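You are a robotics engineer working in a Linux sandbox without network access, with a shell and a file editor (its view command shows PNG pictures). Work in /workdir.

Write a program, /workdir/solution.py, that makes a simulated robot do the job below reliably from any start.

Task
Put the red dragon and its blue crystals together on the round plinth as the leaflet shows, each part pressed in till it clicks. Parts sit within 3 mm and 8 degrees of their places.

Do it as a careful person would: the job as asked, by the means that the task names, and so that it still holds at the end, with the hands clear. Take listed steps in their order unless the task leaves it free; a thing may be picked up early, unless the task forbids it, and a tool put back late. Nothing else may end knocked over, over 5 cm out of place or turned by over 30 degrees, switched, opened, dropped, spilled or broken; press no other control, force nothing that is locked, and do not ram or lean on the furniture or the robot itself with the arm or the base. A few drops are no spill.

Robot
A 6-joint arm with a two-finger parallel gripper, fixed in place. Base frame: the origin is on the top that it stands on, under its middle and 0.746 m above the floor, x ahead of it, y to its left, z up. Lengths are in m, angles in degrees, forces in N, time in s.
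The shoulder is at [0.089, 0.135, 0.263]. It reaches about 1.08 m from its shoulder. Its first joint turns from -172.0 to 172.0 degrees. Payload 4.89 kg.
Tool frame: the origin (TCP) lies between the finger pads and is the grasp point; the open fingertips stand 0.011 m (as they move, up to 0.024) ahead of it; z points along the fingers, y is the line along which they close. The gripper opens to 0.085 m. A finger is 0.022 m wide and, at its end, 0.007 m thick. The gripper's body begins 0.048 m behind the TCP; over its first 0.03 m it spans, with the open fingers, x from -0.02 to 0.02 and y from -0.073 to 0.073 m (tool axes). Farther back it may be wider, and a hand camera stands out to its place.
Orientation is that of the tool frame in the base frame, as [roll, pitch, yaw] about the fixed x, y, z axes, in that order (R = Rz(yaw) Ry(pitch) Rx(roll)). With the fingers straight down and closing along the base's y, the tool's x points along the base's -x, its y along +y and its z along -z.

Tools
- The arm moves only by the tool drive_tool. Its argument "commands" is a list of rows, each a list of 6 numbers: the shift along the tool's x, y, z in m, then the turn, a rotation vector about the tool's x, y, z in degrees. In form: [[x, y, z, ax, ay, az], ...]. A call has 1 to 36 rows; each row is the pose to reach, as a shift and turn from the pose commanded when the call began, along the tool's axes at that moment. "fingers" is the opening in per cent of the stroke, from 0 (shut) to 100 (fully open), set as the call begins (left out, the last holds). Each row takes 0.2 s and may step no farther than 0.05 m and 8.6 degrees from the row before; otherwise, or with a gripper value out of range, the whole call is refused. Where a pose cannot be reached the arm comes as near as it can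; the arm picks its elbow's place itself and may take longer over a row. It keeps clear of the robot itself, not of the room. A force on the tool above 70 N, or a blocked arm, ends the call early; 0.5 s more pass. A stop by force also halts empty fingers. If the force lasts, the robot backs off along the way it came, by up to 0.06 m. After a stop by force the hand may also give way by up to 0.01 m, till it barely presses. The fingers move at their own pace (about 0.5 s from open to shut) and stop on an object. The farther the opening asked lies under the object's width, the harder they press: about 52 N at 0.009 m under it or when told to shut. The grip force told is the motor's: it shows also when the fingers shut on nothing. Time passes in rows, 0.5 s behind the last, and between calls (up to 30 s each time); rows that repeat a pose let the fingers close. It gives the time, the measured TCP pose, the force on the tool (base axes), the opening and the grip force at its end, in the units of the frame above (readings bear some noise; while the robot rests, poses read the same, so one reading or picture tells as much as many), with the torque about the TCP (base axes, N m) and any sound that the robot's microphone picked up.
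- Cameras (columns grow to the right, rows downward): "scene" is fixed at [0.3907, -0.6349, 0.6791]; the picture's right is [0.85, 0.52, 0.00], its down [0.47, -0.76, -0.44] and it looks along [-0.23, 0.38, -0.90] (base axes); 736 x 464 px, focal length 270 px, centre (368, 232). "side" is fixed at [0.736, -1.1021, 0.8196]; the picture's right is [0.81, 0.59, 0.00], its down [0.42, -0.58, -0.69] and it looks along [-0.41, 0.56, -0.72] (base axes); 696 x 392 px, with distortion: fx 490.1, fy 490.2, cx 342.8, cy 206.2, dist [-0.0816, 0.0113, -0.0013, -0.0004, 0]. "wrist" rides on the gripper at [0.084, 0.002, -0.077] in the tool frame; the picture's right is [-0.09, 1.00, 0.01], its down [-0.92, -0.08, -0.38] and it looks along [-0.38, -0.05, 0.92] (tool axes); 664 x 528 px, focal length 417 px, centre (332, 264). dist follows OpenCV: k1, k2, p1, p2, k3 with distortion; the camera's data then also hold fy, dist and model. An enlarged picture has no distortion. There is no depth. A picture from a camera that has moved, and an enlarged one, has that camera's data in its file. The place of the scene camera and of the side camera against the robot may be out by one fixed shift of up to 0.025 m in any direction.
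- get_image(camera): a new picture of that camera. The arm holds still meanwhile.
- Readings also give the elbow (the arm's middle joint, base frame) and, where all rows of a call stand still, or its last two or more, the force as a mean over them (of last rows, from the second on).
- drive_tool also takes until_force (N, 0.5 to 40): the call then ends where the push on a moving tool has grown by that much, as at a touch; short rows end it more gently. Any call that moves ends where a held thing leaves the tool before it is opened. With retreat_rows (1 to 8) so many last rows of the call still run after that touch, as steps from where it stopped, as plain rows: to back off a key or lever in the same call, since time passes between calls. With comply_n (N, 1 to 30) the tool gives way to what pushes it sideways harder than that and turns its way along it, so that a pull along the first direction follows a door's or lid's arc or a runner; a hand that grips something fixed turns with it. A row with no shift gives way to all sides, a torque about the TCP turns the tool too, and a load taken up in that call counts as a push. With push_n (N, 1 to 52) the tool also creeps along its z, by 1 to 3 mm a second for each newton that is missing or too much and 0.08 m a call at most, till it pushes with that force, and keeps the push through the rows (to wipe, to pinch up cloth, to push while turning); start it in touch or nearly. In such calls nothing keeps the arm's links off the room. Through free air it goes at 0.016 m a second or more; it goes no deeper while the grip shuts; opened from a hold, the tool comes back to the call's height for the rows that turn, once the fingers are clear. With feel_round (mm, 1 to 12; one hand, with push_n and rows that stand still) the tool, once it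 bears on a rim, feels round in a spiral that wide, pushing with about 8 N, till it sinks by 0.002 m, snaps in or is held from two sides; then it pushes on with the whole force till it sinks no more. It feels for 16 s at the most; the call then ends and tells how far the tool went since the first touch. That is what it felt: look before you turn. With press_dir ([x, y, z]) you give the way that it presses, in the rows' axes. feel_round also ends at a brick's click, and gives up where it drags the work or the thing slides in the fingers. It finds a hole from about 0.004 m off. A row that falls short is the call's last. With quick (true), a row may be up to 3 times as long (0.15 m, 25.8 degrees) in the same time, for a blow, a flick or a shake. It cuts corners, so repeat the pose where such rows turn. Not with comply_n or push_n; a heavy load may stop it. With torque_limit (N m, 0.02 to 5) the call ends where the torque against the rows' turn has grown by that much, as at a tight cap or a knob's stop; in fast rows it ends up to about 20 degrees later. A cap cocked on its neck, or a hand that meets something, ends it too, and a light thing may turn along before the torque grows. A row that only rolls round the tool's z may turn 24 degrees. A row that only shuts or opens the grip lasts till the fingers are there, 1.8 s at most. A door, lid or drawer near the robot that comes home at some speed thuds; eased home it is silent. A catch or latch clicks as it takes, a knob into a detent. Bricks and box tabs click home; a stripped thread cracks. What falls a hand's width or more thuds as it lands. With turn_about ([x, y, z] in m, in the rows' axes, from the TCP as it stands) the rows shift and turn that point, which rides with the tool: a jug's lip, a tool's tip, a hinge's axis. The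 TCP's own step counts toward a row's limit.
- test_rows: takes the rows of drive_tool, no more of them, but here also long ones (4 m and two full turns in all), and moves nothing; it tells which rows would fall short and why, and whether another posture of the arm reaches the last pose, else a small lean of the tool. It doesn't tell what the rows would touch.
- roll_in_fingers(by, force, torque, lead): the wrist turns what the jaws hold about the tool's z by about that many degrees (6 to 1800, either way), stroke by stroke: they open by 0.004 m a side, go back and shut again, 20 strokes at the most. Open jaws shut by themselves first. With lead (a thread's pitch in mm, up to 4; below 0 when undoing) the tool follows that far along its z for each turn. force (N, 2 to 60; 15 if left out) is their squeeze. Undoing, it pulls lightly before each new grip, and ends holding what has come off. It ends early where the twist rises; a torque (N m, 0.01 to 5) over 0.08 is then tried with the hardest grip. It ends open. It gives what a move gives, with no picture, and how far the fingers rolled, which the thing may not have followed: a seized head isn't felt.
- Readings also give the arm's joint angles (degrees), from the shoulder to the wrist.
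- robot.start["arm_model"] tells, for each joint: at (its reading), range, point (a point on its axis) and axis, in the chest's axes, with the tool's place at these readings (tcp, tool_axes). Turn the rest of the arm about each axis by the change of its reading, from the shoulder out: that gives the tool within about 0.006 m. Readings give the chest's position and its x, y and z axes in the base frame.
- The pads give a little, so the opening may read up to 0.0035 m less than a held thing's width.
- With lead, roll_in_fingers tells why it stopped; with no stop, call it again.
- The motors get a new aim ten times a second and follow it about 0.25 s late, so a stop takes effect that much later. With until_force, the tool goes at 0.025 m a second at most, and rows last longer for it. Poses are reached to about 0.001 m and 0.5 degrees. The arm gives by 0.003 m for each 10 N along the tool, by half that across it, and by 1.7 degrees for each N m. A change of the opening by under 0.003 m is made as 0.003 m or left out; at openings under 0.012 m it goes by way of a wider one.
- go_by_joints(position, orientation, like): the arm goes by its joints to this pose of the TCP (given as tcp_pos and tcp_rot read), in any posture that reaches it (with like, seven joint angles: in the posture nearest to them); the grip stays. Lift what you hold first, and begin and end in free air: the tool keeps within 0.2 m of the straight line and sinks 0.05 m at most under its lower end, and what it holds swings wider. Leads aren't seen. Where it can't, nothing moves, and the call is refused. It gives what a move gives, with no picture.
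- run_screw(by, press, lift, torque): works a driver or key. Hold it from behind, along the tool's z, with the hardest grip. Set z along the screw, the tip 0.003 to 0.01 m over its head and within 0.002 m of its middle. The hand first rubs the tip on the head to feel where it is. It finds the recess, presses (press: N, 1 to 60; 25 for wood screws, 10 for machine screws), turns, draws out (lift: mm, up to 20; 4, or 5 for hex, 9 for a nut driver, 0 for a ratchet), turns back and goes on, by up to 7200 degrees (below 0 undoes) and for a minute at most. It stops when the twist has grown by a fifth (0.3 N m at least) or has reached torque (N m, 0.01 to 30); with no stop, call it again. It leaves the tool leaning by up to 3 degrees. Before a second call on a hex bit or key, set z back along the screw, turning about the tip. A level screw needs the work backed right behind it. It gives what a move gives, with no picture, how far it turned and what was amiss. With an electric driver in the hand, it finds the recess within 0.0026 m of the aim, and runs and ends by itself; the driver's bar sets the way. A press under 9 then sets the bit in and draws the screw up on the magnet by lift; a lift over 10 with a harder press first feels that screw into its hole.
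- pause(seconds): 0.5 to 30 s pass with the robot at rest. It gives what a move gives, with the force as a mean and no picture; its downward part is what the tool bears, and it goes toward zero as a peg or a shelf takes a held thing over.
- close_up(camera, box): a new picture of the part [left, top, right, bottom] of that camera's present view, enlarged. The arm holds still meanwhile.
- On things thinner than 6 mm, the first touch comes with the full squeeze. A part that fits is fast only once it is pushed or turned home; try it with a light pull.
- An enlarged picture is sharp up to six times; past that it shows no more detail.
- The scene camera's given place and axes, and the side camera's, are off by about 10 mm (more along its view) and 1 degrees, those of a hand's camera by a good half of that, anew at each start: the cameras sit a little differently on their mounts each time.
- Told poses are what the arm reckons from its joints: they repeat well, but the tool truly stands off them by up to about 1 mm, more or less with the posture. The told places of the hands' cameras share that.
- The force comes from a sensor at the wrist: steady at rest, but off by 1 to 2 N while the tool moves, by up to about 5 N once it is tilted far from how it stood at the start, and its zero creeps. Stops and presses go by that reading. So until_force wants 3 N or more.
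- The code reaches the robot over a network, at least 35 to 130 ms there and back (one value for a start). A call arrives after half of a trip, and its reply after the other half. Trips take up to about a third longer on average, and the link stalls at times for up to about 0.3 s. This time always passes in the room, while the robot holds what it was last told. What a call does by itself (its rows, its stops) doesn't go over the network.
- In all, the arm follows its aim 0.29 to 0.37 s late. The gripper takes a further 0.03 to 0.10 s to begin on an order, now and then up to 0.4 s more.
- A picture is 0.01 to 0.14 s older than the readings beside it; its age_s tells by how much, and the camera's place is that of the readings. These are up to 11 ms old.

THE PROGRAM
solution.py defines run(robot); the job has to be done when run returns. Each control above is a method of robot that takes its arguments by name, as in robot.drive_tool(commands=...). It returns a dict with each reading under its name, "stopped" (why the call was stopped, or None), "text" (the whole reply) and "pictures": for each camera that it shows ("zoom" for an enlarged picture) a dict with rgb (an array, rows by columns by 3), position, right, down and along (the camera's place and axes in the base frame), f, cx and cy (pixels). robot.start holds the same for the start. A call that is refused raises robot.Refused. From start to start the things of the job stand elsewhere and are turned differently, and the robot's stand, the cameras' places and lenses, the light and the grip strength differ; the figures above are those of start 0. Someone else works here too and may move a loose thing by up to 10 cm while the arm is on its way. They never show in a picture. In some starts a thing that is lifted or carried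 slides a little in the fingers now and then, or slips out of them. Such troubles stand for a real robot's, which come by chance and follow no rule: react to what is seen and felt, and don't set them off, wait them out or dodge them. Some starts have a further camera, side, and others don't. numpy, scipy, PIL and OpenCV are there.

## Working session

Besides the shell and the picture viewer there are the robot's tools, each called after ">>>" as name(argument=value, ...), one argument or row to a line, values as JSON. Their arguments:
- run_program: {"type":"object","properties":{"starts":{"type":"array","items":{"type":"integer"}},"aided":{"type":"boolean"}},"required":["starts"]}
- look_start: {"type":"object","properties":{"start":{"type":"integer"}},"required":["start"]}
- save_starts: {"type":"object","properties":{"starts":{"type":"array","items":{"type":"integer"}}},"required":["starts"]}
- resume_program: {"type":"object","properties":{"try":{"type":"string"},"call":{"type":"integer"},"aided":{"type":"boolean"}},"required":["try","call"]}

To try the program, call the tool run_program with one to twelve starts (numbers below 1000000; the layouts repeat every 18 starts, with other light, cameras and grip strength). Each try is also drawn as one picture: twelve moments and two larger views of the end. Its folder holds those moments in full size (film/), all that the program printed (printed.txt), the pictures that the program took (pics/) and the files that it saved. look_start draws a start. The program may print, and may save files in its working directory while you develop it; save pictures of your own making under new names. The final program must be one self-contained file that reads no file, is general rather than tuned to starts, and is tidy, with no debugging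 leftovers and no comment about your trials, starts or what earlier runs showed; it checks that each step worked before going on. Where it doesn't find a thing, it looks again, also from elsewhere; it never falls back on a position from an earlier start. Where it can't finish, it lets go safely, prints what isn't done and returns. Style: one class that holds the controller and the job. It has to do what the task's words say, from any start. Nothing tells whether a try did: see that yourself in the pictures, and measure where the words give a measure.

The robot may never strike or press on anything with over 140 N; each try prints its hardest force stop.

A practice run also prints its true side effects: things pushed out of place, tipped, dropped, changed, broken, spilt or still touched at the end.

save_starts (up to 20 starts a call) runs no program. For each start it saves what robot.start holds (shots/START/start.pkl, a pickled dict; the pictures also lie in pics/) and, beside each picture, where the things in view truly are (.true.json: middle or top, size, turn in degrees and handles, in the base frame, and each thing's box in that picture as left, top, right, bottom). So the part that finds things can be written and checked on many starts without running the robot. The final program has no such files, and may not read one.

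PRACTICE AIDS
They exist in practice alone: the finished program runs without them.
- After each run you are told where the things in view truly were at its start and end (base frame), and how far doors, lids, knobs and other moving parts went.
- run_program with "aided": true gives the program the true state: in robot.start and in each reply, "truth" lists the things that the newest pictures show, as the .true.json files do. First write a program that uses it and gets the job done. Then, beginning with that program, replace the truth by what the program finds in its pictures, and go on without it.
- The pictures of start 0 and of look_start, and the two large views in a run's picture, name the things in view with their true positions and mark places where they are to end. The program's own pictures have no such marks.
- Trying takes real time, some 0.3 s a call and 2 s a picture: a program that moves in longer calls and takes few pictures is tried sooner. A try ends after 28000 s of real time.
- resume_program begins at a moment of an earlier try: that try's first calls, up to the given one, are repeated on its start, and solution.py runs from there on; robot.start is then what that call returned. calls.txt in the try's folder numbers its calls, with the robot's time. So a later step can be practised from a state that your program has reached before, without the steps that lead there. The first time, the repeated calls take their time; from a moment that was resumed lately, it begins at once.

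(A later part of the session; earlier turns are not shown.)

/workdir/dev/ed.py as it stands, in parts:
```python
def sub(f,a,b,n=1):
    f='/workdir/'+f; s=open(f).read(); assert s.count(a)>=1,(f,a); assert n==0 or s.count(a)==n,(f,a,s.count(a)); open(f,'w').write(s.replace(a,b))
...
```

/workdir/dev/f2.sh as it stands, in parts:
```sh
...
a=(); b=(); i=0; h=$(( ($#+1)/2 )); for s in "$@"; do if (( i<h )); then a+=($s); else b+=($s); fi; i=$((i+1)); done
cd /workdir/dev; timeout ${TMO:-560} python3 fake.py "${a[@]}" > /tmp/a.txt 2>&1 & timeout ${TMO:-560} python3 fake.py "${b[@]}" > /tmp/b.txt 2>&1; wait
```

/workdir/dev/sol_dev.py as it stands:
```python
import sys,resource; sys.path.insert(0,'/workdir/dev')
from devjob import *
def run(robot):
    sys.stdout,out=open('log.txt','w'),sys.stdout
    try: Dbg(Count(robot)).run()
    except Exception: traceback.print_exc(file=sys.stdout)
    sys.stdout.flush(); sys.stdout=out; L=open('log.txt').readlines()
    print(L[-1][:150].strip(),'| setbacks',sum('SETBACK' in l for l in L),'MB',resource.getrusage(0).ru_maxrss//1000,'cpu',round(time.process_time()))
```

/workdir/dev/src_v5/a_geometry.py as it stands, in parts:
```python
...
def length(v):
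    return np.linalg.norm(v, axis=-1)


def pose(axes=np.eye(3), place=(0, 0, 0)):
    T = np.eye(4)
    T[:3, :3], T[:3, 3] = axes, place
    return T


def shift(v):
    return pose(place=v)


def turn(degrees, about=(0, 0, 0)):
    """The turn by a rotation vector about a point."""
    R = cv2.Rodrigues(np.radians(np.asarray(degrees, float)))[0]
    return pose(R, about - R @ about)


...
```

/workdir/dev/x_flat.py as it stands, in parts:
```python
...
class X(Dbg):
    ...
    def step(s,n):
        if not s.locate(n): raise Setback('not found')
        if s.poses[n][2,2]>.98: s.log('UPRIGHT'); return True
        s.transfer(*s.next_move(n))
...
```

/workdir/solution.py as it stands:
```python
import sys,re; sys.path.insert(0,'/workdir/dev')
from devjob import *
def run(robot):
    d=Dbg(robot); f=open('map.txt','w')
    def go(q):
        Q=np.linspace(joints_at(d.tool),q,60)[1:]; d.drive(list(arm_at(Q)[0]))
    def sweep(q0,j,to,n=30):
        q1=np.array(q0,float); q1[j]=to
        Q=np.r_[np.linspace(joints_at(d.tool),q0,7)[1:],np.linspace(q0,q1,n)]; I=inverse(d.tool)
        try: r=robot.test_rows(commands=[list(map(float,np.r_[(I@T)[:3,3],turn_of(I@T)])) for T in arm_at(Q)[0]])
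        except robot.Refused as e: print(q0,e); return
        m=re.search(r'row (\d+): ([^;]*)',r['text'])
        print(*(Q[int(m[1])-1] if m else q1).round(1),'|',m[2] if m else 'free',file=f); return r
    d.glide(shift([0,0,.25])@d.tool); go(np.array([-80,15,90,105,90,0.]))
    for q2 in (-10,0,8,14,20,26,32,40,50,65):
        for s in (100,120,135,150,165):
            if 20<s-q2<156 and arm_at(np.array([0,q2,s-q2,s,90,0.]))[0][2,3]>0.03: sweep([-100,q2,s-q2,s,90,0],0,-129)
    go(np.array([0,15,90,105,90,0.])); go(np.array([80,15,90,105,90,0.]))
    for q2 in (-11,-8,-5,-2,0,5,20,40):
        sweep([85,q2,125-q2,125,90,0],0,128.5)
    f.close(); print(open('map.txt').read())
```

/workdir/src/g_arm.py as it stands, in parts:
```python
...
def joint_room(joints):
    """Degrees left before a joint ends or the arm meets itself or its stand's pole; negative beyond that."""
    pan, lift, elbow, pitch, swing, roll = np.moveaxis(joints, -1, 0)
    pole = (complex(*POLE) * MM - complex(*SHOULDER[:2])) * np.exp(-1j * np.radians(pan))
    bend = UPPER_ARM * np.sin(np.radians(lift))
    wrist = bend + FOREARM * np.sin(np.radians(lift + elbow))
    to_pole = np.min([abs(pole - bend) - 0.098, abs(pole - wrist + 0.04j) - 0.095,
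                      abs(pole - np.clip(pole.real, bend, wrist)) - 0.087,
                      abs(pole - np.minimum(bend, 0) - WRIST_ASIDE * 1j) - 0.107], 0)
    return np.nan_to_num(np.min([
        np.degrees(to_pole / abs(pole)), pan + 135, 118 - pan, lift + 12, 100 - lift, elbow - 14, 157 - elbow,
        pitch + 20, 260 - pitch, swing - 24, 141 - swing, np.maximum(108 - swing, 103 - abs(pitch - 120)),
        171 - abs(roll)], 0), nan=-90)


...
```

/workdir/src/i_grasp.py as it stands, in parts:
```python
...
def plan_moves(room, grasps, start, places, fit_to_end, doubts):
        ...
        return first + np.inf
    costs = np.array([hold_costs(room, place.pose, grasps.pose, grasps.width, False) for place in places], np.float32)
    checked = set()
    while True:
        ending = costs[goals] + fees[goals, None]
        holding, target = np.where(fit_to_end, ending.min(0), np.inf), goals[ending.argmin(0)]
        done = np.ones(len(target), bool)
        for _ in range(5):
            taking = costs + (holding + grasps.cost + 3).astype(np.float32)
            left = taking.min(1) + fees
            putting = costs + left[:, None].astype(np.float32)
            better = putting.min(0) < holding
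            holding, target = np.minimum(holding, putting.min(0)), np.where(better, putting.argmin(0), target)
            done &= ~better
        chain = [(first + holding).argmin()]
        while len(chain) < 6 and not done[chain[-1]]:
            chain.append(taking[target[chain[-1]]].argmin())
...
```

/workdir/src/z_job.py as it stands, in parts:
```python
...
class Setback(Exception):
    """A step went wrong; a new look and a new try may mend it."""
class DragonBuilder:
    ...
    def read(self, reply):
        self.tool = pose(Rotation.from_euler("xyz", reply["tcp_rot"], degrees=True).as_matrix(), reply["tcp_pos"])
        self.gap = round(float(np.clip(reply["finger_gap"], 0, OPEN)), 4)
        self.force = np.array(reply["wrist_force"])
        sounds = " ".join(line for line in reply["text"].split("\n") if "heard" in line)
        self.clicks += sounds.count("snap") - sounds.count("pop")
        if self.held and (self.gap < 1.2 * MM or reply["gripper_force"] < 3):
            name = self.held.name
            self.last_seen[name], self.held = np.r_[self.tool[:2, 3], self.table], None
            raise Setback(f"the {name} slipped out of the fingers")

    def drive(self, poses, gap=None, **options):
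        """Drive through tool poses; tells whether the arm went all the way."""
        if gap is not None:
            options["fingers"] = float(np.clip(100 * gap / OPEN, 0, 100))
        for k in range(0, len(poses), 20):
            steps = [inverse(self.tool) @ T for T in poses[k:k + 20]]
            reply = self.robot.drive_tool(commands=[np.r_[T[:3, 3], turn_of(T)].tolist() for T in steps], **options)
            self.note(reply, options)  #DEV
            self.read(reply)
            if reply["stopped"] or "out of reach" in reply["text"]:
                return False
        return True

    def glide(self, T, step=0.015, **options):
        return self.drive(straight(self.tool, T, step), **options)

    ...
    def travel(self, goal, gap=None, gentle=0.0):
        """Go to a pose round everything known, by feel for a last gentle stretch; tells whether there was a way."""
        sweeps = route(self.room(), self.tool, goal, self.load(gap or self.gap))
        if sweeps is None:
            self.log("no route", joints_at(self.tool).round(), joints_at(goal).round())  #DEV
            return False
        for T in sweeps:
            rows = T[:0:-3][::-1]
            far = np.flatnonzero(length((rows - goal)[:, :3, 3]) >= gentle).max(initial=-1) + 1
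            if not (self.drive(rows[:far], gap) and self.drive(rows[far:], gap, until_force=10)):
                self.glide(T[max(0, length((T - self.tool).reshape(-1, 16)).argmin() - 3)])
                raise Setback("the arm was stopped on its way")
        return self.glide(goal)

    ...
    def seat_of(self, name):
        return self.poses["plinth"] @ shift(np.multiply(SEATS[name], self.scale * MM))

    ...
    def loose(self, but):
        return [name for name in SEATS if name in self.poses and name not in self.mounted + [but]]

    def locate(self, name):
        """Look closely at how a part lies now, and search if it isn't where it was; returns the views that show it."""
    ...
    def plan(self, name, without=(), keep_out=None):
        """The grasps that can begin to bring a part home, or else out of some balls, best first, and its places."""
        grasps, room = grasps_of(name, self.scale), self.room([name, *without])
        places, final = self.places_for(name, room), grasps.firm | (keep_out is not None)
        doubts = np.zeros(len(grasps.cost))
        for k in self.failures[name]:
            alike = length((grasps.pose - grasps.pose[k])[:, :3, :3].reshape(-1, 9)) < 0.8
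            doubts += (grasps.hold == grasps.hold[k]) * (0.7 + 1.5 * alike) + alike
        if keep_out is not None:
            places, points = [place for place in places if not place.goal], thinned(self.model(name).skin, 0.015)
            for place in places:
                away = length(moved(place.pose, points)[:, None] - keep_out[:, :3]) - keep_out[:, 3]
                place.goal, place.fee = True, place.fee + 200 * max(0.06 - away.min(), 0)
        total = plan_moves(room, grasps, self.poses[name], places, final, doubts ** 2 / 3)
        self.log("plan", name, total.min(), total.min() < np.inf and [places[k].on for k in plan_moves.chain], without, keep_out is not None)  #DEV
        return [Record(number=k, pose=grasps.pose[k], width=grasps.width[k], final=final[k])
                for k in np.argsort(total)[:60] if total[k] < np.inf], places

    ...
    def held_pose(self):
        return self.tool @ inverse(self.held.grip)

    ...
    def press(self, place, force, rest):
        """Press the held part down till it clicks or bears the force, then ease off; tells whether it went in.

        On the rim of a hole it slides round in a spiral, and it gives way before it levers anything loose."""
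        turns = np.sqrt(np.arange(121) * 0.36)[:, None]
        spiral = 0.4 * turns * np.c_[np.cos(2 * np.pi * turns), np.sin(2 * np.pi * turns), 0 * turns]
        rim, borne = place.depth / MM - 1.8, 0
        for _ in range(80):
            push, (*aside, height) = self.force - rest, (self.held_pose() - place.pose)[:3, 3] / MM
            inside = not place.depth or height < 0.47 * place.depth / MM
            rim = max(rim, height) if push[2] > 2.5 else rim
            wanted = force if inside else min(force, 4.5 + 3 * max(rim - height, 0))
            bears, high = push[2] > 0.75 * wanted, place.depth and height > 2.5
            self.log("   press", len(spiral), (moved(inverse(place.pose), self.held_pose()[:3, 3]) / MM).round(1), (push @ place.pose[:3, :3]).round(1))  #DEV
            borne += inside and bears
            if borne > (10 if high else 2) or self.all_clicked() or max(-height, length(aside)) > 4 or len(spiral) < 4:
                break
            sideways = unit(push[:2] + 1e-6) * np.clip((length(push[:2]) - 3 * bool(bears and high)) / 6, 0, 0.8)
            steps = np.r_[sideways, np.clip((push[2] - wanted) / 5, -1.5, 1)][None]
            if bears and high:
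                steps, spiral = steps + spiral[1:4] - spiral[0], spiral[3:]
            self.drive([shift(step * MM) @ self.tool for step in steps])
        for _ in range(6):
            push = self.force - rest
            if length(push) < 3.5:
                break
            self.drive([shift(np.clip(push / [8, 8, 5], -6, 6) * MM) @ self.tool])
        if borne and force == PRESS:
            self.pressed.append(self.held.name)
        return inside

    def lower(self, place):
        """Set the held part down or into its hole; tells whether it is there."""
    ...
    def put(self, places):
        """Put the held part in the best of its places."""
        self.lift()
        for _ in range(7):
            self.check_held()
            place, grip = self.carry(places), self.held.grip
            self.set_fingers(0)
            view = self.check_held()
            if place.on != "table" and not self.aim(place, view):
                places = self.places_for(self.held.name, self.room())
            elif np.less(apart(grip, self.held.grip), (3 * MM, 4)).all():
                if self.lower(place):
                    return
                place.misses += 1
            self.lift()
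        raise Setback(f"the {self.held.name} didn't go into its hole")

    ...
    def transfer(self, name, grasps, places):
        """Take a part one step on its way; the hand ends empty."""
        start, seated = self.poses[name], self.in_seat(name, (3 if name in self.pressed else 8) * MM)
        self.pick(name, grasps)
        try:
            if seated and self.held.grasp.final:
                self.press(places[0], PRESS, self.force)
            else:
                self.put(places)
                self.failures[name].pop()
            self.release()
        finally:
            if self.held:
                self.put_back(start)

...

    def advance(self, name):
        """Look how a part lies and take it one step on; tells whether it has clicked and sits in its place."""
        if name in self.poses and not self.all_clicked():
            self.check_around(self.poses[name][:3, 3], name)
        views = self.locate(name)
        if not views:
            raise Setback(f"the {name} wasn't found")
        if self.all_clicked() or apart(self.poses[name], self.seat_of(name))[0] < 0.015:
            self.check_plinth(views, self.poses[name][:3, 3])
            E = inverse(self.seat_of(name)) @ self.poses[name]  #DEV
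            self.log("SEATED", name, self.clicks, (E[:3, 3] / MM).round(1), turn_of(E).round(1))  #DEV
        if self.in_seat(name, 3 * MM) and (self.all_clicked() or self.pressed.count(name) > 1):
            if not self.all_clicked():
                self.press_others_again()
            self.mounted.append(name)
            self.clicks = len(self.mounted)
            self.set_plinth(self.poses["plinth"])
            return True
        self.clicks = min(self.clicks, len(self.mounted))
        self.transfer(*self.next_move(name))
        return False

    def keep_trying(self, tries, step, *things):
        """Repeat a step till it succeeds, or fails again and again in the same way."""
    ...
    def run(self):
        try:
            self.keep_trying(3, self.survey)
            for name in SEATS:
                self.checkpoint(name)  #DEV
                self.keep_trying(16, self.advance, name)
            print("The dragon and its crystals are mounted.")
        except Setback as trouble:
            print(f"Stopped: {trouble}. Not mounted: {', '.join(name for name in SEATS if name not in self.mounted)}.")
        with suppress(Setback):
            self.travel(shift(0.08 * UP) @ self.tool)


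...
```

```bash
cd /workdir && cat > /tmp/e.py <<'E'
import sys; sys.path.insert(0,'/workdir/dev')
from ed import *
sub('src/g_arm.py','''    to_pole = np.min([abs(pole - bend) - 0.098, abs(pole - wrist + 0.04j) - 0.095,''','''    to_pole = np.min([abs(pole - bend) - 0.1, abs(pole - bend - 0.035) - 0.105, abs(pole - wrist + 0.04j) - 0.097,''')
Z='src/z_job.py'
sub(Z,'''        self.force = np.array(reply["wrist_force"])
''','''        self.force, self.touched = np.array(reply["wrist_force"]), bool(reply.get("stopped"))
''')
sub(Z,'''            if reply["stopped"] or "out of reach" in reply["text"]:''','''            if self.touched or "out of reach" in reply["text"]:''')
sub(Z,'''                self.glide(T[max(0, length((T - self.tool).reshape(-1, 16)).argmin() - 3)])
                raise Setback("the arm was stopped on its way")
''','''                touched = self.touched
                self.glide(T[max(0, length((T - self.tool).reshape(-1, 16)).argmin() - 3)])
                if touched:
                    raise Setback("the hand met something on its way")
                return False
''')
# yaw rocking
sub(Z,'''        On the rim of a hole it slides round in a spiral, and it gives way before it levers anything loose."""
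        turns = np.sqrt(np.arange(121) * 0.36)[:, None]
        spiral = 0.4 * turns * np.c_[np.cos(2 * np.pi * turns), np.sin(2 * np.pi * turns), 0 * turns]
''','''        On the rim of a hole it slides round in a spiral, turning to and fro. It gives way before it levers anything loose."""
        k = np.linspace(0, 1, 121)
        twist = {"body": 0.8, "crystal": 3}.get(self.held.name, 7) * k * np.sin(21 * k)
        spiral = np.c_[2.6 * k ** 0.5 * np.cos(41 * k ** 0.5), 2.6 * k ** 0.5 * np.sin(41 * k ** 0.5), 0 * k, twist]
''')
sub(Z,'''            steps = np.r_[sideways, np.clip((push[2] - wanted) / 5, -1.5, 1)][None]
            if bears and high:
                steps, spiral = steps + spiral[1:4] - spiral[0], spiral[3:]
            self.drive([shift(step * MM) @ self.tool for step in steps])
''','''            steps = np.r_[sideways, np.clip((push[2] - wanted) / 5, -1.5, 1), 0][None]
            if bears and high:
                steps, spiral = steps + (spiral[1:4] - spiral[0]) * [1, 1, 1, height > rim - 1.5], spiral[3:]
            self.drive([shift(step[:3] * MM) @ turn(step[3] * UP, self.held_pose()[:3, 3]) @ self.tool for step in steps])
''')
sub(Z,'''                if self.lower(place):
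                    return
''','''                if self.lower(place):
                    return place
''')
sub(Z,'''        """Put the held part in the best of its places."""''','''        """Put the held part in the best of its places, and tell which that was."""''')
sub(Z,'''            else:
                self.put(places)
                self.failures[name].pop()
''','''            elif self.put(places).on != "table":
                self.failures[name].pop()
''')
sub('src/i_grasp.py','''            taking = costs + (holding + grasps.cost + 3).astype(np.float32)''','''            taking = costs + (holding + grasps.cost + doubts + 3).astype(np.float32)''')
sub(Z,'''        return [Record(number=k, pose=grasps.pose[k], width=grasps.width[k], final=final[k])
''','''        return [Record(number=k, pose=grasps.pose[k], width=grasps.width[k], final=final[k], cost=total[k])
''')
sub(Z,'''    def advance(self, name):''','''    def cost_after(self, name, mounted):
        """What it would cost to bring a part home once some others are mounted."""
        poses = self.poses
        self.poses = poses | {other: self.seat_of(other) for other in mounted}
        grasps, self.poses = self.plan(name)[0], poses
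        return grasps[0].cost if grasps else 99

    def keep_in_reach(self, name):
        """Move a part away from the plinth if the growing dragon would bar the way to it."""
        centre = self.poses["plinth"][:3, 3]
        if name in self.poses and length(self.poses[name][:3, 3] - centre) < 0.25:
            later = self.cost_after(name, takewhile(name.__ne__, SEATS))
            if later > 30 and later > self.cost_after(name, ["crystal", "body"]) + 8 and self.locate(name):
                self.transfer(name, *self.plan(name, keep_out=np.r_[centre, 0.14][None]))

    def advance(self, name):''')
sub(Z,'''                self.keep_trying(16, self.advance, name)
''','''                self.keep_trying(16, self.advance, name)
                for later in ("neck", "head") if name == "body" else ():
                    with suppress(Setback):
                        self.keep_in_reach(later)
''')
E
python3 /tmp/e.py; cd dev; sed -i 's/            if n in d.poses and os.environ.get(.ONLY.,n).count(n): d.keep_trying(16,d.advance,n); continue/            if n=="tail":\n                for o in ("neck","head"):\n                    with suppress(Setback): d.keep_in_reach(o)\n            if n in d.poses and os.environ.get("ONLY",n).count(n): d.keep_trying(16,d.advance,n); continue/' fake.py; ./f2.sh $(seq 0 17); cat /tmp/a.txt /tmp/b.txt
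```

```text
0  |cr h3T h1P |bo h1(5)T h0P |ta h27R h0P |ri h0P |le h0P |ne h0P |he h17R h0P | noroute 0 setb 0 31s
1  |cr h1(2)P |bo h1(3)T h0P |ta h39(2)T h27P h0p |ri h0P |le h0P |ne h3(3)R h0P |he h18R h0P | noroute 0 setb 0 43s
2  |cr h8(3)T h1P |bo h1(4)T h0P |ta h5(4)T h26P h0p |ri h0P |le h0P |ne h3R h0P |he h17R h0P | noroute 0 setb 0 70s
3  |cr h8(2)T h1P |bo h2T h1(4)T h0P |ta h34(3)T h26P h0p |ri h0P |le h0P |ne h3R h0P |he h15R h0P | noroute 0 setb 0 68s
4  |cr lh0R h3T h1P |bo h1(3)T h0P |ta h27P h0p |ri h0P |le h0P |ne h1(3)R h0P |he h16R h0P | noroute 0 setb 0 41s
5  |cr h1(5)P |bo h1(3)T h0P |ta h26R h0(5)P |ri h0P |le h0P |ne h10R h0P |he h18R h0P | noroute 0 setb 0 45s
6  |cr h3P |bo h2T h1(5)P h0p |ta h8P h0p |ri h0P |le h0P |ne h0T h0P |he h15R h0P | noroute 0 setb 0 49s
7  |cr h3P |bo h2T h1(4)P h0p |ta h7R h10P h0p |ri h0P |le h0P |ne h10R h0P |he h17R h0P | noroute 0 setb 0 53s
8  |cr h2T h3T h1P |bo h1(3)T h0P |ta hh16T h28P h0p |ri h0P |le h11R h0P |ne h3(5)R h0P |he h15R h0P | noroute 0 setb 0 59s
9  |cr h1(2)P |bo h1(3)T h0P |ta h39(5)T h26P h0p |ri h0P |le h0P |ne h1(3)R h0P |he h18R h0P | noroute 0 setb 0 51s
10  |cr h0T h1(3)P |bo h2T h1(4)P h0p |ta h16(5)P h0p |ri h0P |le h0P |ne h3(5)R h0P |he h16R h0P | noroute 0 setb 0 54s
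11  |cr h3(3)P |bo h2T h1(4)T h0P |ta h38(5)T h39(2)T h27P h0p |ri h0P |le h0P |ne h3R h0P |he h16R h0P | noroute 0 setb 0 47s
12  |cr h0T h1(3)P |bo h2T h1T h0P |ta h39(3)T h26P h0p |ri h0P |le h0P |ne h3R h0P |he h16R h0P | noroute 0 setb 0 50s
13  |cr h10(2)T h1P |bo h2T h1(5)T h0P |ta h5(4)T h27P h0p |ri h0P |le h0P |ne h3T h10R h0P |he h18R h0P | noroute 5 setb 0 79s
14  |cr h3T h1P |bo h2T h1(4)P h0p |ta h16T h27R h0P |ri h0P |le h0P |ne h3T h1(5)R h0P |he h17R h0P | noroute 0 setb 0 71s
15  |cr h1T h3P |bo h2T h1(5)T h0P |ta h16P h0p |ri h0P |le h0(5)P |ne h1(2)R h0P |he h16R h0P | noroute 0 setb 0 49s
16  |cr h3(3)P |bo h2T h1(4)P h0p |ta h27P h0p |ri h0P |le h0P |ne h1(2)R h0P |he h16R h0P | noroute 0 setb 0 42s
17  |cr h10(2)P h3p |bo h2T h1(4)P h0p |ta h26P h0p |ri h0P |le h0P |ne h1(5)R h0P |he h16R h0P | noroute 0 setb 0 42s
```

```bash
cd /workdir && cp dev/sol_dev.py solution.py && df -h . | tail -1 && du -sh runs
```

```text
/dev/vda        252G   17G   65G  21% /
16G	runs
```

>>> run_program(
  starts=[72,75,77,78,79,80,81,84,85,87,88,89],
  aided=true,
)

```text
start 72: the program ran to its end; ended at 1456 s after 1084 calls; force stops 0; side effects: none; picture: runs/041_start72/film.png
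truly, at the start (base frame, m): dragon plinth middle [0.149, -0.537, 0.008], turned 158.0 degrees; crystal cluster middle [0.377, -0.507, 0.005], turned 117.0 degrees; dragon body middle [0.361, -0.82, 0.02], turned 142.0 degrees; dragon tail middle [0.431, -0.669, 0.016], turned 95.0 degrees; dragon wing middle [0.171, -0.807, 0.064], turned 90.0 degrees; dragon wing middle [0.171, -0.321, 0.064], turned 90.0 degrees; dragon neck middle [0.313, -0.276, 0.004], turned -128.0 degrees; dragon head middle [0.459, -0.502, 0.004], turned 18.0 degrees
truly, at the end (base frame, m): dragon plinth middle [0.149, -0.536, 0.008], turned 157.0 degrees; crystal cluster middle [0.134, -0.474, 0.04], turned -22.0 degrees; dragon body middle [0.145, -0.544, 0.052], turned 157.0 degrees; dragon tail middle [0.105, -0.597, 0.108], turned 155.0 degrees; dragon wing middle [0.206, -0.57, 0.132], turned 157.0 degrees; dragon wing middle [0.084, -0.519, 0.132], turned 159.0 degrees; dragon neck middle [0.159, -0.512, 0.108], turned 157.0 degrees; dragon head middle [0.166, -0.495, 0.151], turned 158.0 degrees; leaflet middle [-0.076, -0.509, 0.122], turned 89.0 degrees
The dragon and its crystals are mounted. | setbacks 5 MB 358 cpu 137

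start 75: the program ran to its end; ended at 673 s after 444 calls; force stops 0; side effects: none; picture: runs/041_start75/film.png
truly, at the start (base frame, m): dragon plinth middle [0.553, 0.218, 0.006], turned 179.0 degrees; crystal cluster middle [0.299, 0.109, 0.002], turned 96.0 degrees; dragon body middle [0.975, 0.329, 0.017], turned -89.0 degrees; dragon tail middle [0.864, 0.075, 0.005], turned 41.0 degrees; dragon wing middle [0.801, 0.149, 0.057], turned 176.0 degrees; dragon wing middle [0.326, 0.179, 0.057], turned 176.0 degrees; dragon neck middle [0.522, 0.393, 0.002], turned 72.0 degrees; dragon head middle [0.329, 0.268, 0.002], turned -116.0 degrees; leaflet middle [0.612, -0.118, 0.13], turned 173.0 degrees
truly, at the end (base frame, m): dragon plinth middle [0.553, 0.218, 0.006], turned 179.0 degrees; crystal cluster middle [0.551, 0.217, 0.021], turned 78.0 degrees; dragon body middle [0.975, 0.329, 0.017], turned -89.0 degrees; dragon tail middle [0.864, 0.075, 0.005], turned 41.0 degrees; dragon wing middle [0.801, 0.149, 0.057], turned 176.0 degrees; dragon wing middle [0.326, 0.179, 0.057], turned 176.0 degrees; dragon neck middle [0.522, 0.393, 0.002], turned 72.0 degrees; dragon head middle [0.329, 0.268, 0.002], turned -116.0 degrees
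Stopped: the crystal wasn't found. Not mounted: crystal, body, tail, right wing, left wing, neck, head. | setbacks 7 MB 374 cpu 66

start 77: the program ran to its end; ended at 1096 s after 801 calls; force stops 0; side effects: none; picture: runs/041_start77/film.png
truly, at the start (base frame, m): dragon plinth middle [0.197, -0.56, 0.009], turned 63.0 degrees; crystal cluster middle [0.285, -0.328, 0.006], turned -108.0 degrees; dragon body middle [0.259, -0.839, 0.02], turned 70.0 degrees; dragon tail middle [0.383, -0.713, 0.016], turned 8.0 degrees; dragon wing middle [0.167, -0.795, 0.06], turned 89.0 degrees; dragon wing middle [0.179, -0.319, 0.06], turned 89.0 degrees; dragon neck middle [0.432, -0.497, 0.006], turned -114.0 degrees; dragon head middle [0.438, -0.308, 0.005], turned 42.0 degrees
truly, at the end (base frame, m): dragon plinth middle [0.197, -0.56, 0.009], turned 63.0 degrees; crystal cluster middle [0.254, -0.55, 0.038], turned -27.0 degrees; dragon body middle [0.19, -0.556, 0.049], turned 63.0 degrees; dragon tail middle [0.145, -0.516, 0.099], turned 60.0 degrees; dragon wing middle [0.163, -0.61, 0.122], turned 63.0 degrees; dragon wing middle [0.217, -0.503, 0.122], turned 64.0 degrees; dragon neck middle [0.218, -0.571, 0.099], turned 62.0 degrees; dragon head middle [0.233, -0.578, 0.139], turned 63.0 degrees; leaflet middle [-0.099, -0.598, 0.139], turned 95.0 degrees
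The dragon and its crystals are mounted. | setbacks 1 MB 349 cpu 100

start 78: the program ran to its end; ended at 904 s after 625 calls; force stops 0; side effects: none; picture: runs/041_start78/film.png
truly, at the start (base frame, m): dragon plinth middle [0.552, 0.163, 0.013], turned 155.0 degrees; crystal cluster middle [0.402, 0.325, 0.009], turned 96.0 degrees; dragon body middle [0.786, -0.042, 0.026], turned 94.0 degrees; dragon tail middle [0.804, 0.194, 0.021], turned 128.0 degrees; dragon wing middle [0.828, 0.049, 0.071], turned 177.0 degrees; dragon wing middle [0.339, 0.077, 0.071], turned 177.0 degrees; dragon neck middle [0.345, 0.27, 0.009], turned -117.0 degrees; dragon head middle [0.434, -0.003, 0.009], turned 28.0 degrees; leaflet middle [0.62, -0.216, 0.131], turned 179.0 degrees
truly, at the end (base frame, m): dragon plinth middle [0.552, 0.163, 0.013], turned 155.0 degrees; crystal cluster middle [0.539, 0.227, 0.046], turned 65.0 degrees; dragon body middle [0.548, 0.154, 0.059], turned 155.0 degrees; dragon tail middle [0.504, 0.101, 0.116], turned 153.0 degrees; dragon wing middle [0.609, 0.124, 0.142], turned 153.0 degrees; dragon wing middle [0.486, 0.182, 0.142], turned 157.0 degrees; dragon neck middle [0.564, 0.187, 0.116], turned 156.0 degrees; dragon head middle [0.572, 0.206, 0.161], turned 156.0 degrees
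The dragon and its crystals are mounted. | setbacks 0 MB 353 cpu 100

start 79: the program ran to its end; ended at 871 s after 667 calls; force stops 0; side effects: none; picture: runs/041_start79/film.png
truly, at the start (base frame, m): dragon plinth middle [0.437, -0.423, 0.005], turned -61.0 degrees; crystal cluster middle [0.516, -0.704, 0.001], turned 57.0 degrees; dragon body middle [0.35, -0.136, 0.015], turned -176.0 degrees; dragon tail middle [0.157, -0.35, 0.001], turned -26.0 degrees; dragon wing middle [0.284, -0.207, 0.055], turned -50.0 degrees; dragon wing middle [0.587, -0.573, 0.055], turned -50.0 degrees; dragon neck middle [0.646, -0.549, 0.001], turned 68.0 degrees; dragon head middle [0.554, -0.802, 0.001], turned -132.0 degrees; leaflet middle [0.652, -0.286, 0.116], turned -60.0 degrees
truly, at the end (base frame, m): dragon plinth middle [0.437, -0.422, 0.005], turned -61.0 degrees; crystal cluster middle [0.413, -0.474, 0.033], turned -152.0 degrees; dragon body middle [0.444, -0.418, 0.045], turned -61.0 degrees; dragon tail middle [0.503, -0.404, 0.095], turned -64.0 degrees; dragon wing middle [0.416, -0.366, 0.117], turned -63.0 degrees; dragon wing middle [0.473, -0.471, 0.117], turned -61.0 degrees; dragon neck middle [0.416, -0.434, 0.095], turned -61.0 degrees; dragon head middle [0.402, -0.442, 0.134], turned -62.0 degrees; leaflet middle [0.652, -0.286, 0.116], turned -60.0 degrees
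The dragon and its crystals are mounted. | setbacks 0 MB 381 cpu 94

start 80: the program ran to its end; ended at 49 s after 47 calls; force stops 0; side effects: none; picture: runs/041_start80/film.png
truly, at the start (base frame, m): dragon plinth middle [0.05, -0.568, 0.006], turned 0.0 degrees; crystal cluster middle [0.087, -0.407, 0.002], turned -106.0 degrees; dragon body middle [0.312, -0.941, 0.018], turned 151.0 degrees; dragon tail middle [0.291, -0.608, 0.014], turned 30.0 degrees; dragon wing middle [0.086, -0.786, 0.063], turned 92.0 degrees; dragon wing middle [0.068, -0.298, 0.063], turned 92.0 degrees; dragon neck middle [0.28, -0.269, 0.002], turned -105.0 degrees; dragon head middle [0.014, -0.404, 0.002], turned 56.0 degrees; leaflet middle [-0.19, -0.567, 0.129], turned 97.0 degrees
truly, at the end (base frame, m): dragon plinth middle [0.05, -0.568, 0.006], turned 0.0 degrees; crystal cluster middle [0.087, -0.407, 0.002], turned -106.0 degrees; dragon body middle [0.312, -0.941, 0.018], turned 151.0 degrees; dragon tail middle [0.291, -0.608, 0.014], turned 30.0 degrees; dragon wing middle [0.086, -0.786, 0.063], turned 92.0 degrees; dragon wing middle [0.068, -0.298, 0.063], turned 92.0 degrees; dragon neck middle [0.28, -0.269, 0.002], turned -105.0 degrees; dragon head middle [0.014, -0.404, 0.002], turned 56.0 degrees; leaflet middle [-0.19, -0.567, 0.129], turned 97.0 degrees
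Stopped: the plinth and the leaflet weren't found. Not mounted: crystal, body, tail, right wing, left wing, neck, head. | setbacks 3 MB 256 cpu 5

start 81: the program ran to its end; ended at 906 s after 634 calls; force stops 0; side effects: none; picture: runs/041_start81/film.png
truly, at the start (base frame, m): dragon plinth middle [0.205, -0.533, 0.009], turned 166.0 degrees; crystal cluster middle [0.263, -0.28, 0.005], turned 91.0 degrees; dragon body middle [0.276, -0.877, 0.021], turned 97.0 degrees; dragon tail middle [0.371, -0.533, 0.008], turned -127.0 degrees; dragon wing middle [0.152, -0.784, 0.066], turned 94.0 degrees; dragon wing middle [0.12, -0.297, 0.066], turned 94.0 degrees; dragon neck middle [0.063, -0.527, 0.005], turned -74.0 degrees; dragon head middle [0.421, -0.61, 0.005], turned 107.0 degrees; leaflet middle [-0.115, -0.592, 0.127], turned 89.0 degrees
truly, at the end (base frame, m): dragon plinth middle [0.205, -0.534, 0.009], turned 166.0 degrees; crystal cluster middle [0.18, -0.474, 0.041], turned -14.0 degrees; dragon body middle [0.202, -0.543, 0.054], turned 166.0 degrees; dragon tail middle [0.169, -0.602, 0.111], turned 161.0 degrees; dragon wing middle [0.267, -0.562, 0.136], turned 162.0 degrees; dragon wing middle [0.137, -0.527, 0.136], turned 167.0 degrees; dragon neck middle [0.211, -0.508, 0.111], turned 166.0 degrees; dragon head middle [0.216, -0.49, 0.155], turned 165.0 degrees
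The dragon and its crystals are mounted. | setbacks 1 MB 354 cpu 102

start 84: the program ran to its end; ended at 1101 s after 822 calls; force stops 0; side effects: none; picture: runs/041_start84/film.png
truly, at the start (base frame, m): dragon plinth middle [0.299, -0.49, 0.012], turned -100.0 degrees; crystal cluster middle [0.383, -0.18, 0.008], turned 17.0 degrees; dragon body middle [0.391, -0.836, 0.024], turned -5.0 degrees; dragon tail middle [0.419, -0.7, 0.011], turned 163.0 degrees; dragon wing middle [0.216, -0.765, 0.067], turned 93.0 degrees; dragon wing middle [0.187, -0.281, 0.067], turned 93.0 degrees; dragon neck middle [0.417, -0.222, 0.008], turned -37.0 degrees; dragon head middle [0.421, -0.383, 0.008], turned -131.0 degrees; leaflet middle [-0.001, -0.513, 0.126], turned 108.0 degrees
truly, at the end (base frame, m): dragon plinth middle [0.299, -0.489, 0.012], turned -100.0 degrees; crystal cluster middle [0.242, -0.517, 0.043], turned 80.0 degrees; dragon body middle [0.308, -0.491, 0.056], turned -100.0 degrees; dragon tail middle [0.368, -0.519, 0.111], turned -102.0 degrees; dragon wing middle [0.321, -0.427, 0.136], turned -103.0 degrees; dragon wing middle [0.297, -0.556, 0.136], turned -98.0 degrees; dragon neck middle [0.274, -0.485, 0.111], turned -100.0 degrees; dragon head middle [0.255, -0.482, 0.154], turned -101.0 degrees; leaflet middle [-0.001, -0.513, 0.126], turned 108.0 degrees
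The dragon and its crystals are mounted. | setbacks 1 MB 353 cpu 113

start 85: the program ran to its end; ended at 2026 s after 1402 calls; force stops 0; side effects: none; picture: runs/041_start85/film.png
truly, at the start (base frame, m): dragon plinth middle [0.237, -0.605, 0.012], turned 166.0 degrees; crystal cluster middle [0.045, -0.373, 0.008], turned 120.0 degrees; dragon body middle [0.034, -0.814, 0.024], turned -161.0 degrees; dragon tail middle [0.162, -0.91, 0.019], turned 53.0 degrees; dragon wing middle [0.115, -0.844, 0.068], turned 91.0 degrees; dragon wing middle [0.107, -0.356, 0.068], turned 91.0 degrees; dragon neck middle [0.052, -0.633, 0.008], turned -123.0 degrees; dragon head middle [0.266, -0.446, 0.007], turned -151.0 degrees
truly, at the end (base frame, m): dragon plinth middle [0.237, -0.605, 0.012], turned 166.0 degrees; crystal cluster middle [0.213, -0.544, 0.044], turned 76.0 degrees; dragon body middle [0.235, -0.614, 0.056], turned 166.0 degrees; dragon tail middle [0.205, -0.676, 0.114], turned 170.0 degrees; dragon wing middle [0.3, -0.632, 0.138], turned 163.0 degrees; dragon wing middle [0.169, -0.598, 0.138], turned 167.0 degrees; dragon neck middle [0.244, -0.579, 0.113], turned 165.0 degrees; dragon head middle [0.248, -0.561, 0.157], turned 166.0 degrees; leaflet middle [-0.137, -0.736, 0.133], turned 90.0 degrees
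The dragon and its crystals are mounted. | setbacks 6 MB 345 cpu 252

start 87: the program ran to its end; ended at 944 s after 678 calls; force stops 0; side effects: none; picture: runs/041_start87/film.png
truly, at the start (base frame, m): dragon plinth middle [0.22, -0.514, 0.007], turned -90.0 degrees; crystal cluster middle [-0.022, -0.395, 0.003], turned 86.0 degrees; dragon body middle [0.02, -0.767, 0.019], turned -11.0 degrees; dragon tail middle [0.366, -0.757, 0.015], turned -57.0 degrees; dragon wing middle [0.107, -0.811, 0.062], turned 94.0 degrees; dragon wing middle [0.076, -0.326, 0.062], turned 94.0 degrees; dragon neck middle [0.073, -0.507, 0.003], turned -116.0 degrees; dragon head middle [0.238, -0.26, 0.003], turned -139.0 degrees
truly, at the end (base frame, m): dragon plinth middle [0.22, -0.511, 0.007], turned -90.0 degrees; crystal cluster middle [0.169, -0.548, 0.038], turned 180.0 degrees; dragon body middle [0.229, -0.511, 0.051], turned -90.0 degrees; dragon tail middle [0.293, -0.528, 0.106], turned -92.0 degrees; dragon wing middle [0.23, -0.445, 0.13], turned -92.0 degrees; dragon wing middle [0.229, -0.576, 0.13], turned -88.0 degrees; dragon neck middle [0.194, -0.511, 0.106], turned -90.0 degrees; dragon head middle [0.175, -0.511, 0.149], turned -90.0 degrees; leaflet middle [-0.171, -0.603, 0.121], turned 100.0 degrees
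The dragon and its crystals are mounted. | setbacks 0 MB 345 cpu 101

start 88: the program ran to its end; ended at 863 s after 636 calls; force stops 0; side effects: none; picture: runs/041_start88/film.png
truly, at the start (base frame, m): dragon plinth middle [0.149, -0.526, 0.004], turned -124.0 degrees; crystal cluster middle [0.315, -0.499, 0.001], turned 166.0 degrees; dragon body middle [0.044, -0.772, 0.016], turned 180.0 degrees; dragon tail middle [0.24, -0.67, 0.012], turned -69.0 degrees; dragon wing middle [0.152, -0.781, 0.059], turned 95.0 degrees; dragon wing middle [0.113, -0.299, 0.059], turned 95.0 degrees; dragon neck middle [0.283, -0.398, 0.001], turned 18.0 degrees; dragon head middle [0.372, -0.528, 0.0], turned 169.0 degrees; leaflet middle [-0.142, -0.49, 0.131], turned 94.0 degrees
truly, at the end (base frame, m): dragon plinth middle [0.149, -0.526, 0.004], turned -124.0 degrees; crystal cluster middle [0.086, -0.529, 0.035], turned -34.0 degrees; dragon body middle [0.156, -0.531, 0.047], turned -124.0 degrees; dragon tail middle [0.199, -0.58, 0.102], turned -127.0 degrees; dragon wing middle [0.191, -0.477, 0.126], turned -124.0 degrees; dragon wing middle [0.12, -0.585, 0.126], turned -123.0 degrees; dragon neck middle [0.127, -0.512, 0.102], turned -123.0 degrees; dragon head middle [0.112, -0.502, 0.144], turned -123.0 degrees; leaflet middle [-0.142, -0.49, 0.131], turned 94.0 degrees
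The dragon and its crystals are mounted. | setbacks 0 MB 354 cpu 89

start 89: the program ran to its end; ended at 979 s after 708 calls; force stops 0; side effects: none; picture: runs/041_start89/film.png
truly, at the start (base frame, m): dragon plinth middle [0.234, -0.648, 0.009], turned -31.0 degrees; crystal cluster middle [-0.003, -0.433, 0.005], turned -150.0 degrees; dragon body middle [0.166, -0.859, 0.02], turned 140.0 degrees; dragon tail middle [0.326, -0.887, 0.016], turned 131.0 degrees; dragon wing middle [0.075, -0.823, 0.062], turned 86.0 degrees; dragon wing middle [0.11, -0.343, 0.062], turned 86.0 degrees; dragon neck middle [0.039, -0.561, 0.005], turned -130.0 degrees; dragon head middle [0.244, -0.501, 0.005], turned -104.0 degrees; leaflet middle [-0.169, -0.446, 0.123], turned 87.0 degrees
truly, at the end (base frame, m): dragon plinth middle [0.234, -0.648, 0.009], turned -32.0 degrees; crystal cluster middle [0.239, -0.709, 0.039], turned -122.0 degrees; dragon body middle [0.238, -0.641, 0.051], turned -32.0 degrees; dragon tail middle [0.284, -0.597, 0.104], turned -33.0 degrees; dragon wing middle [0.185, -0.608, 0.127], turned -32.0 degrees; dragon wing middle [0.292, -0.673, 0.127], turned -29.0 degrees; dragon neck middle [0.221, -0.669, 0.104], turned -31.0 degrees; dragon head middle [0.212, -0.685, 0.145], turned -31.0 degrees
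The dragon and its crystals are mounted. | setbacks 0 MB 348 cpu 100
```

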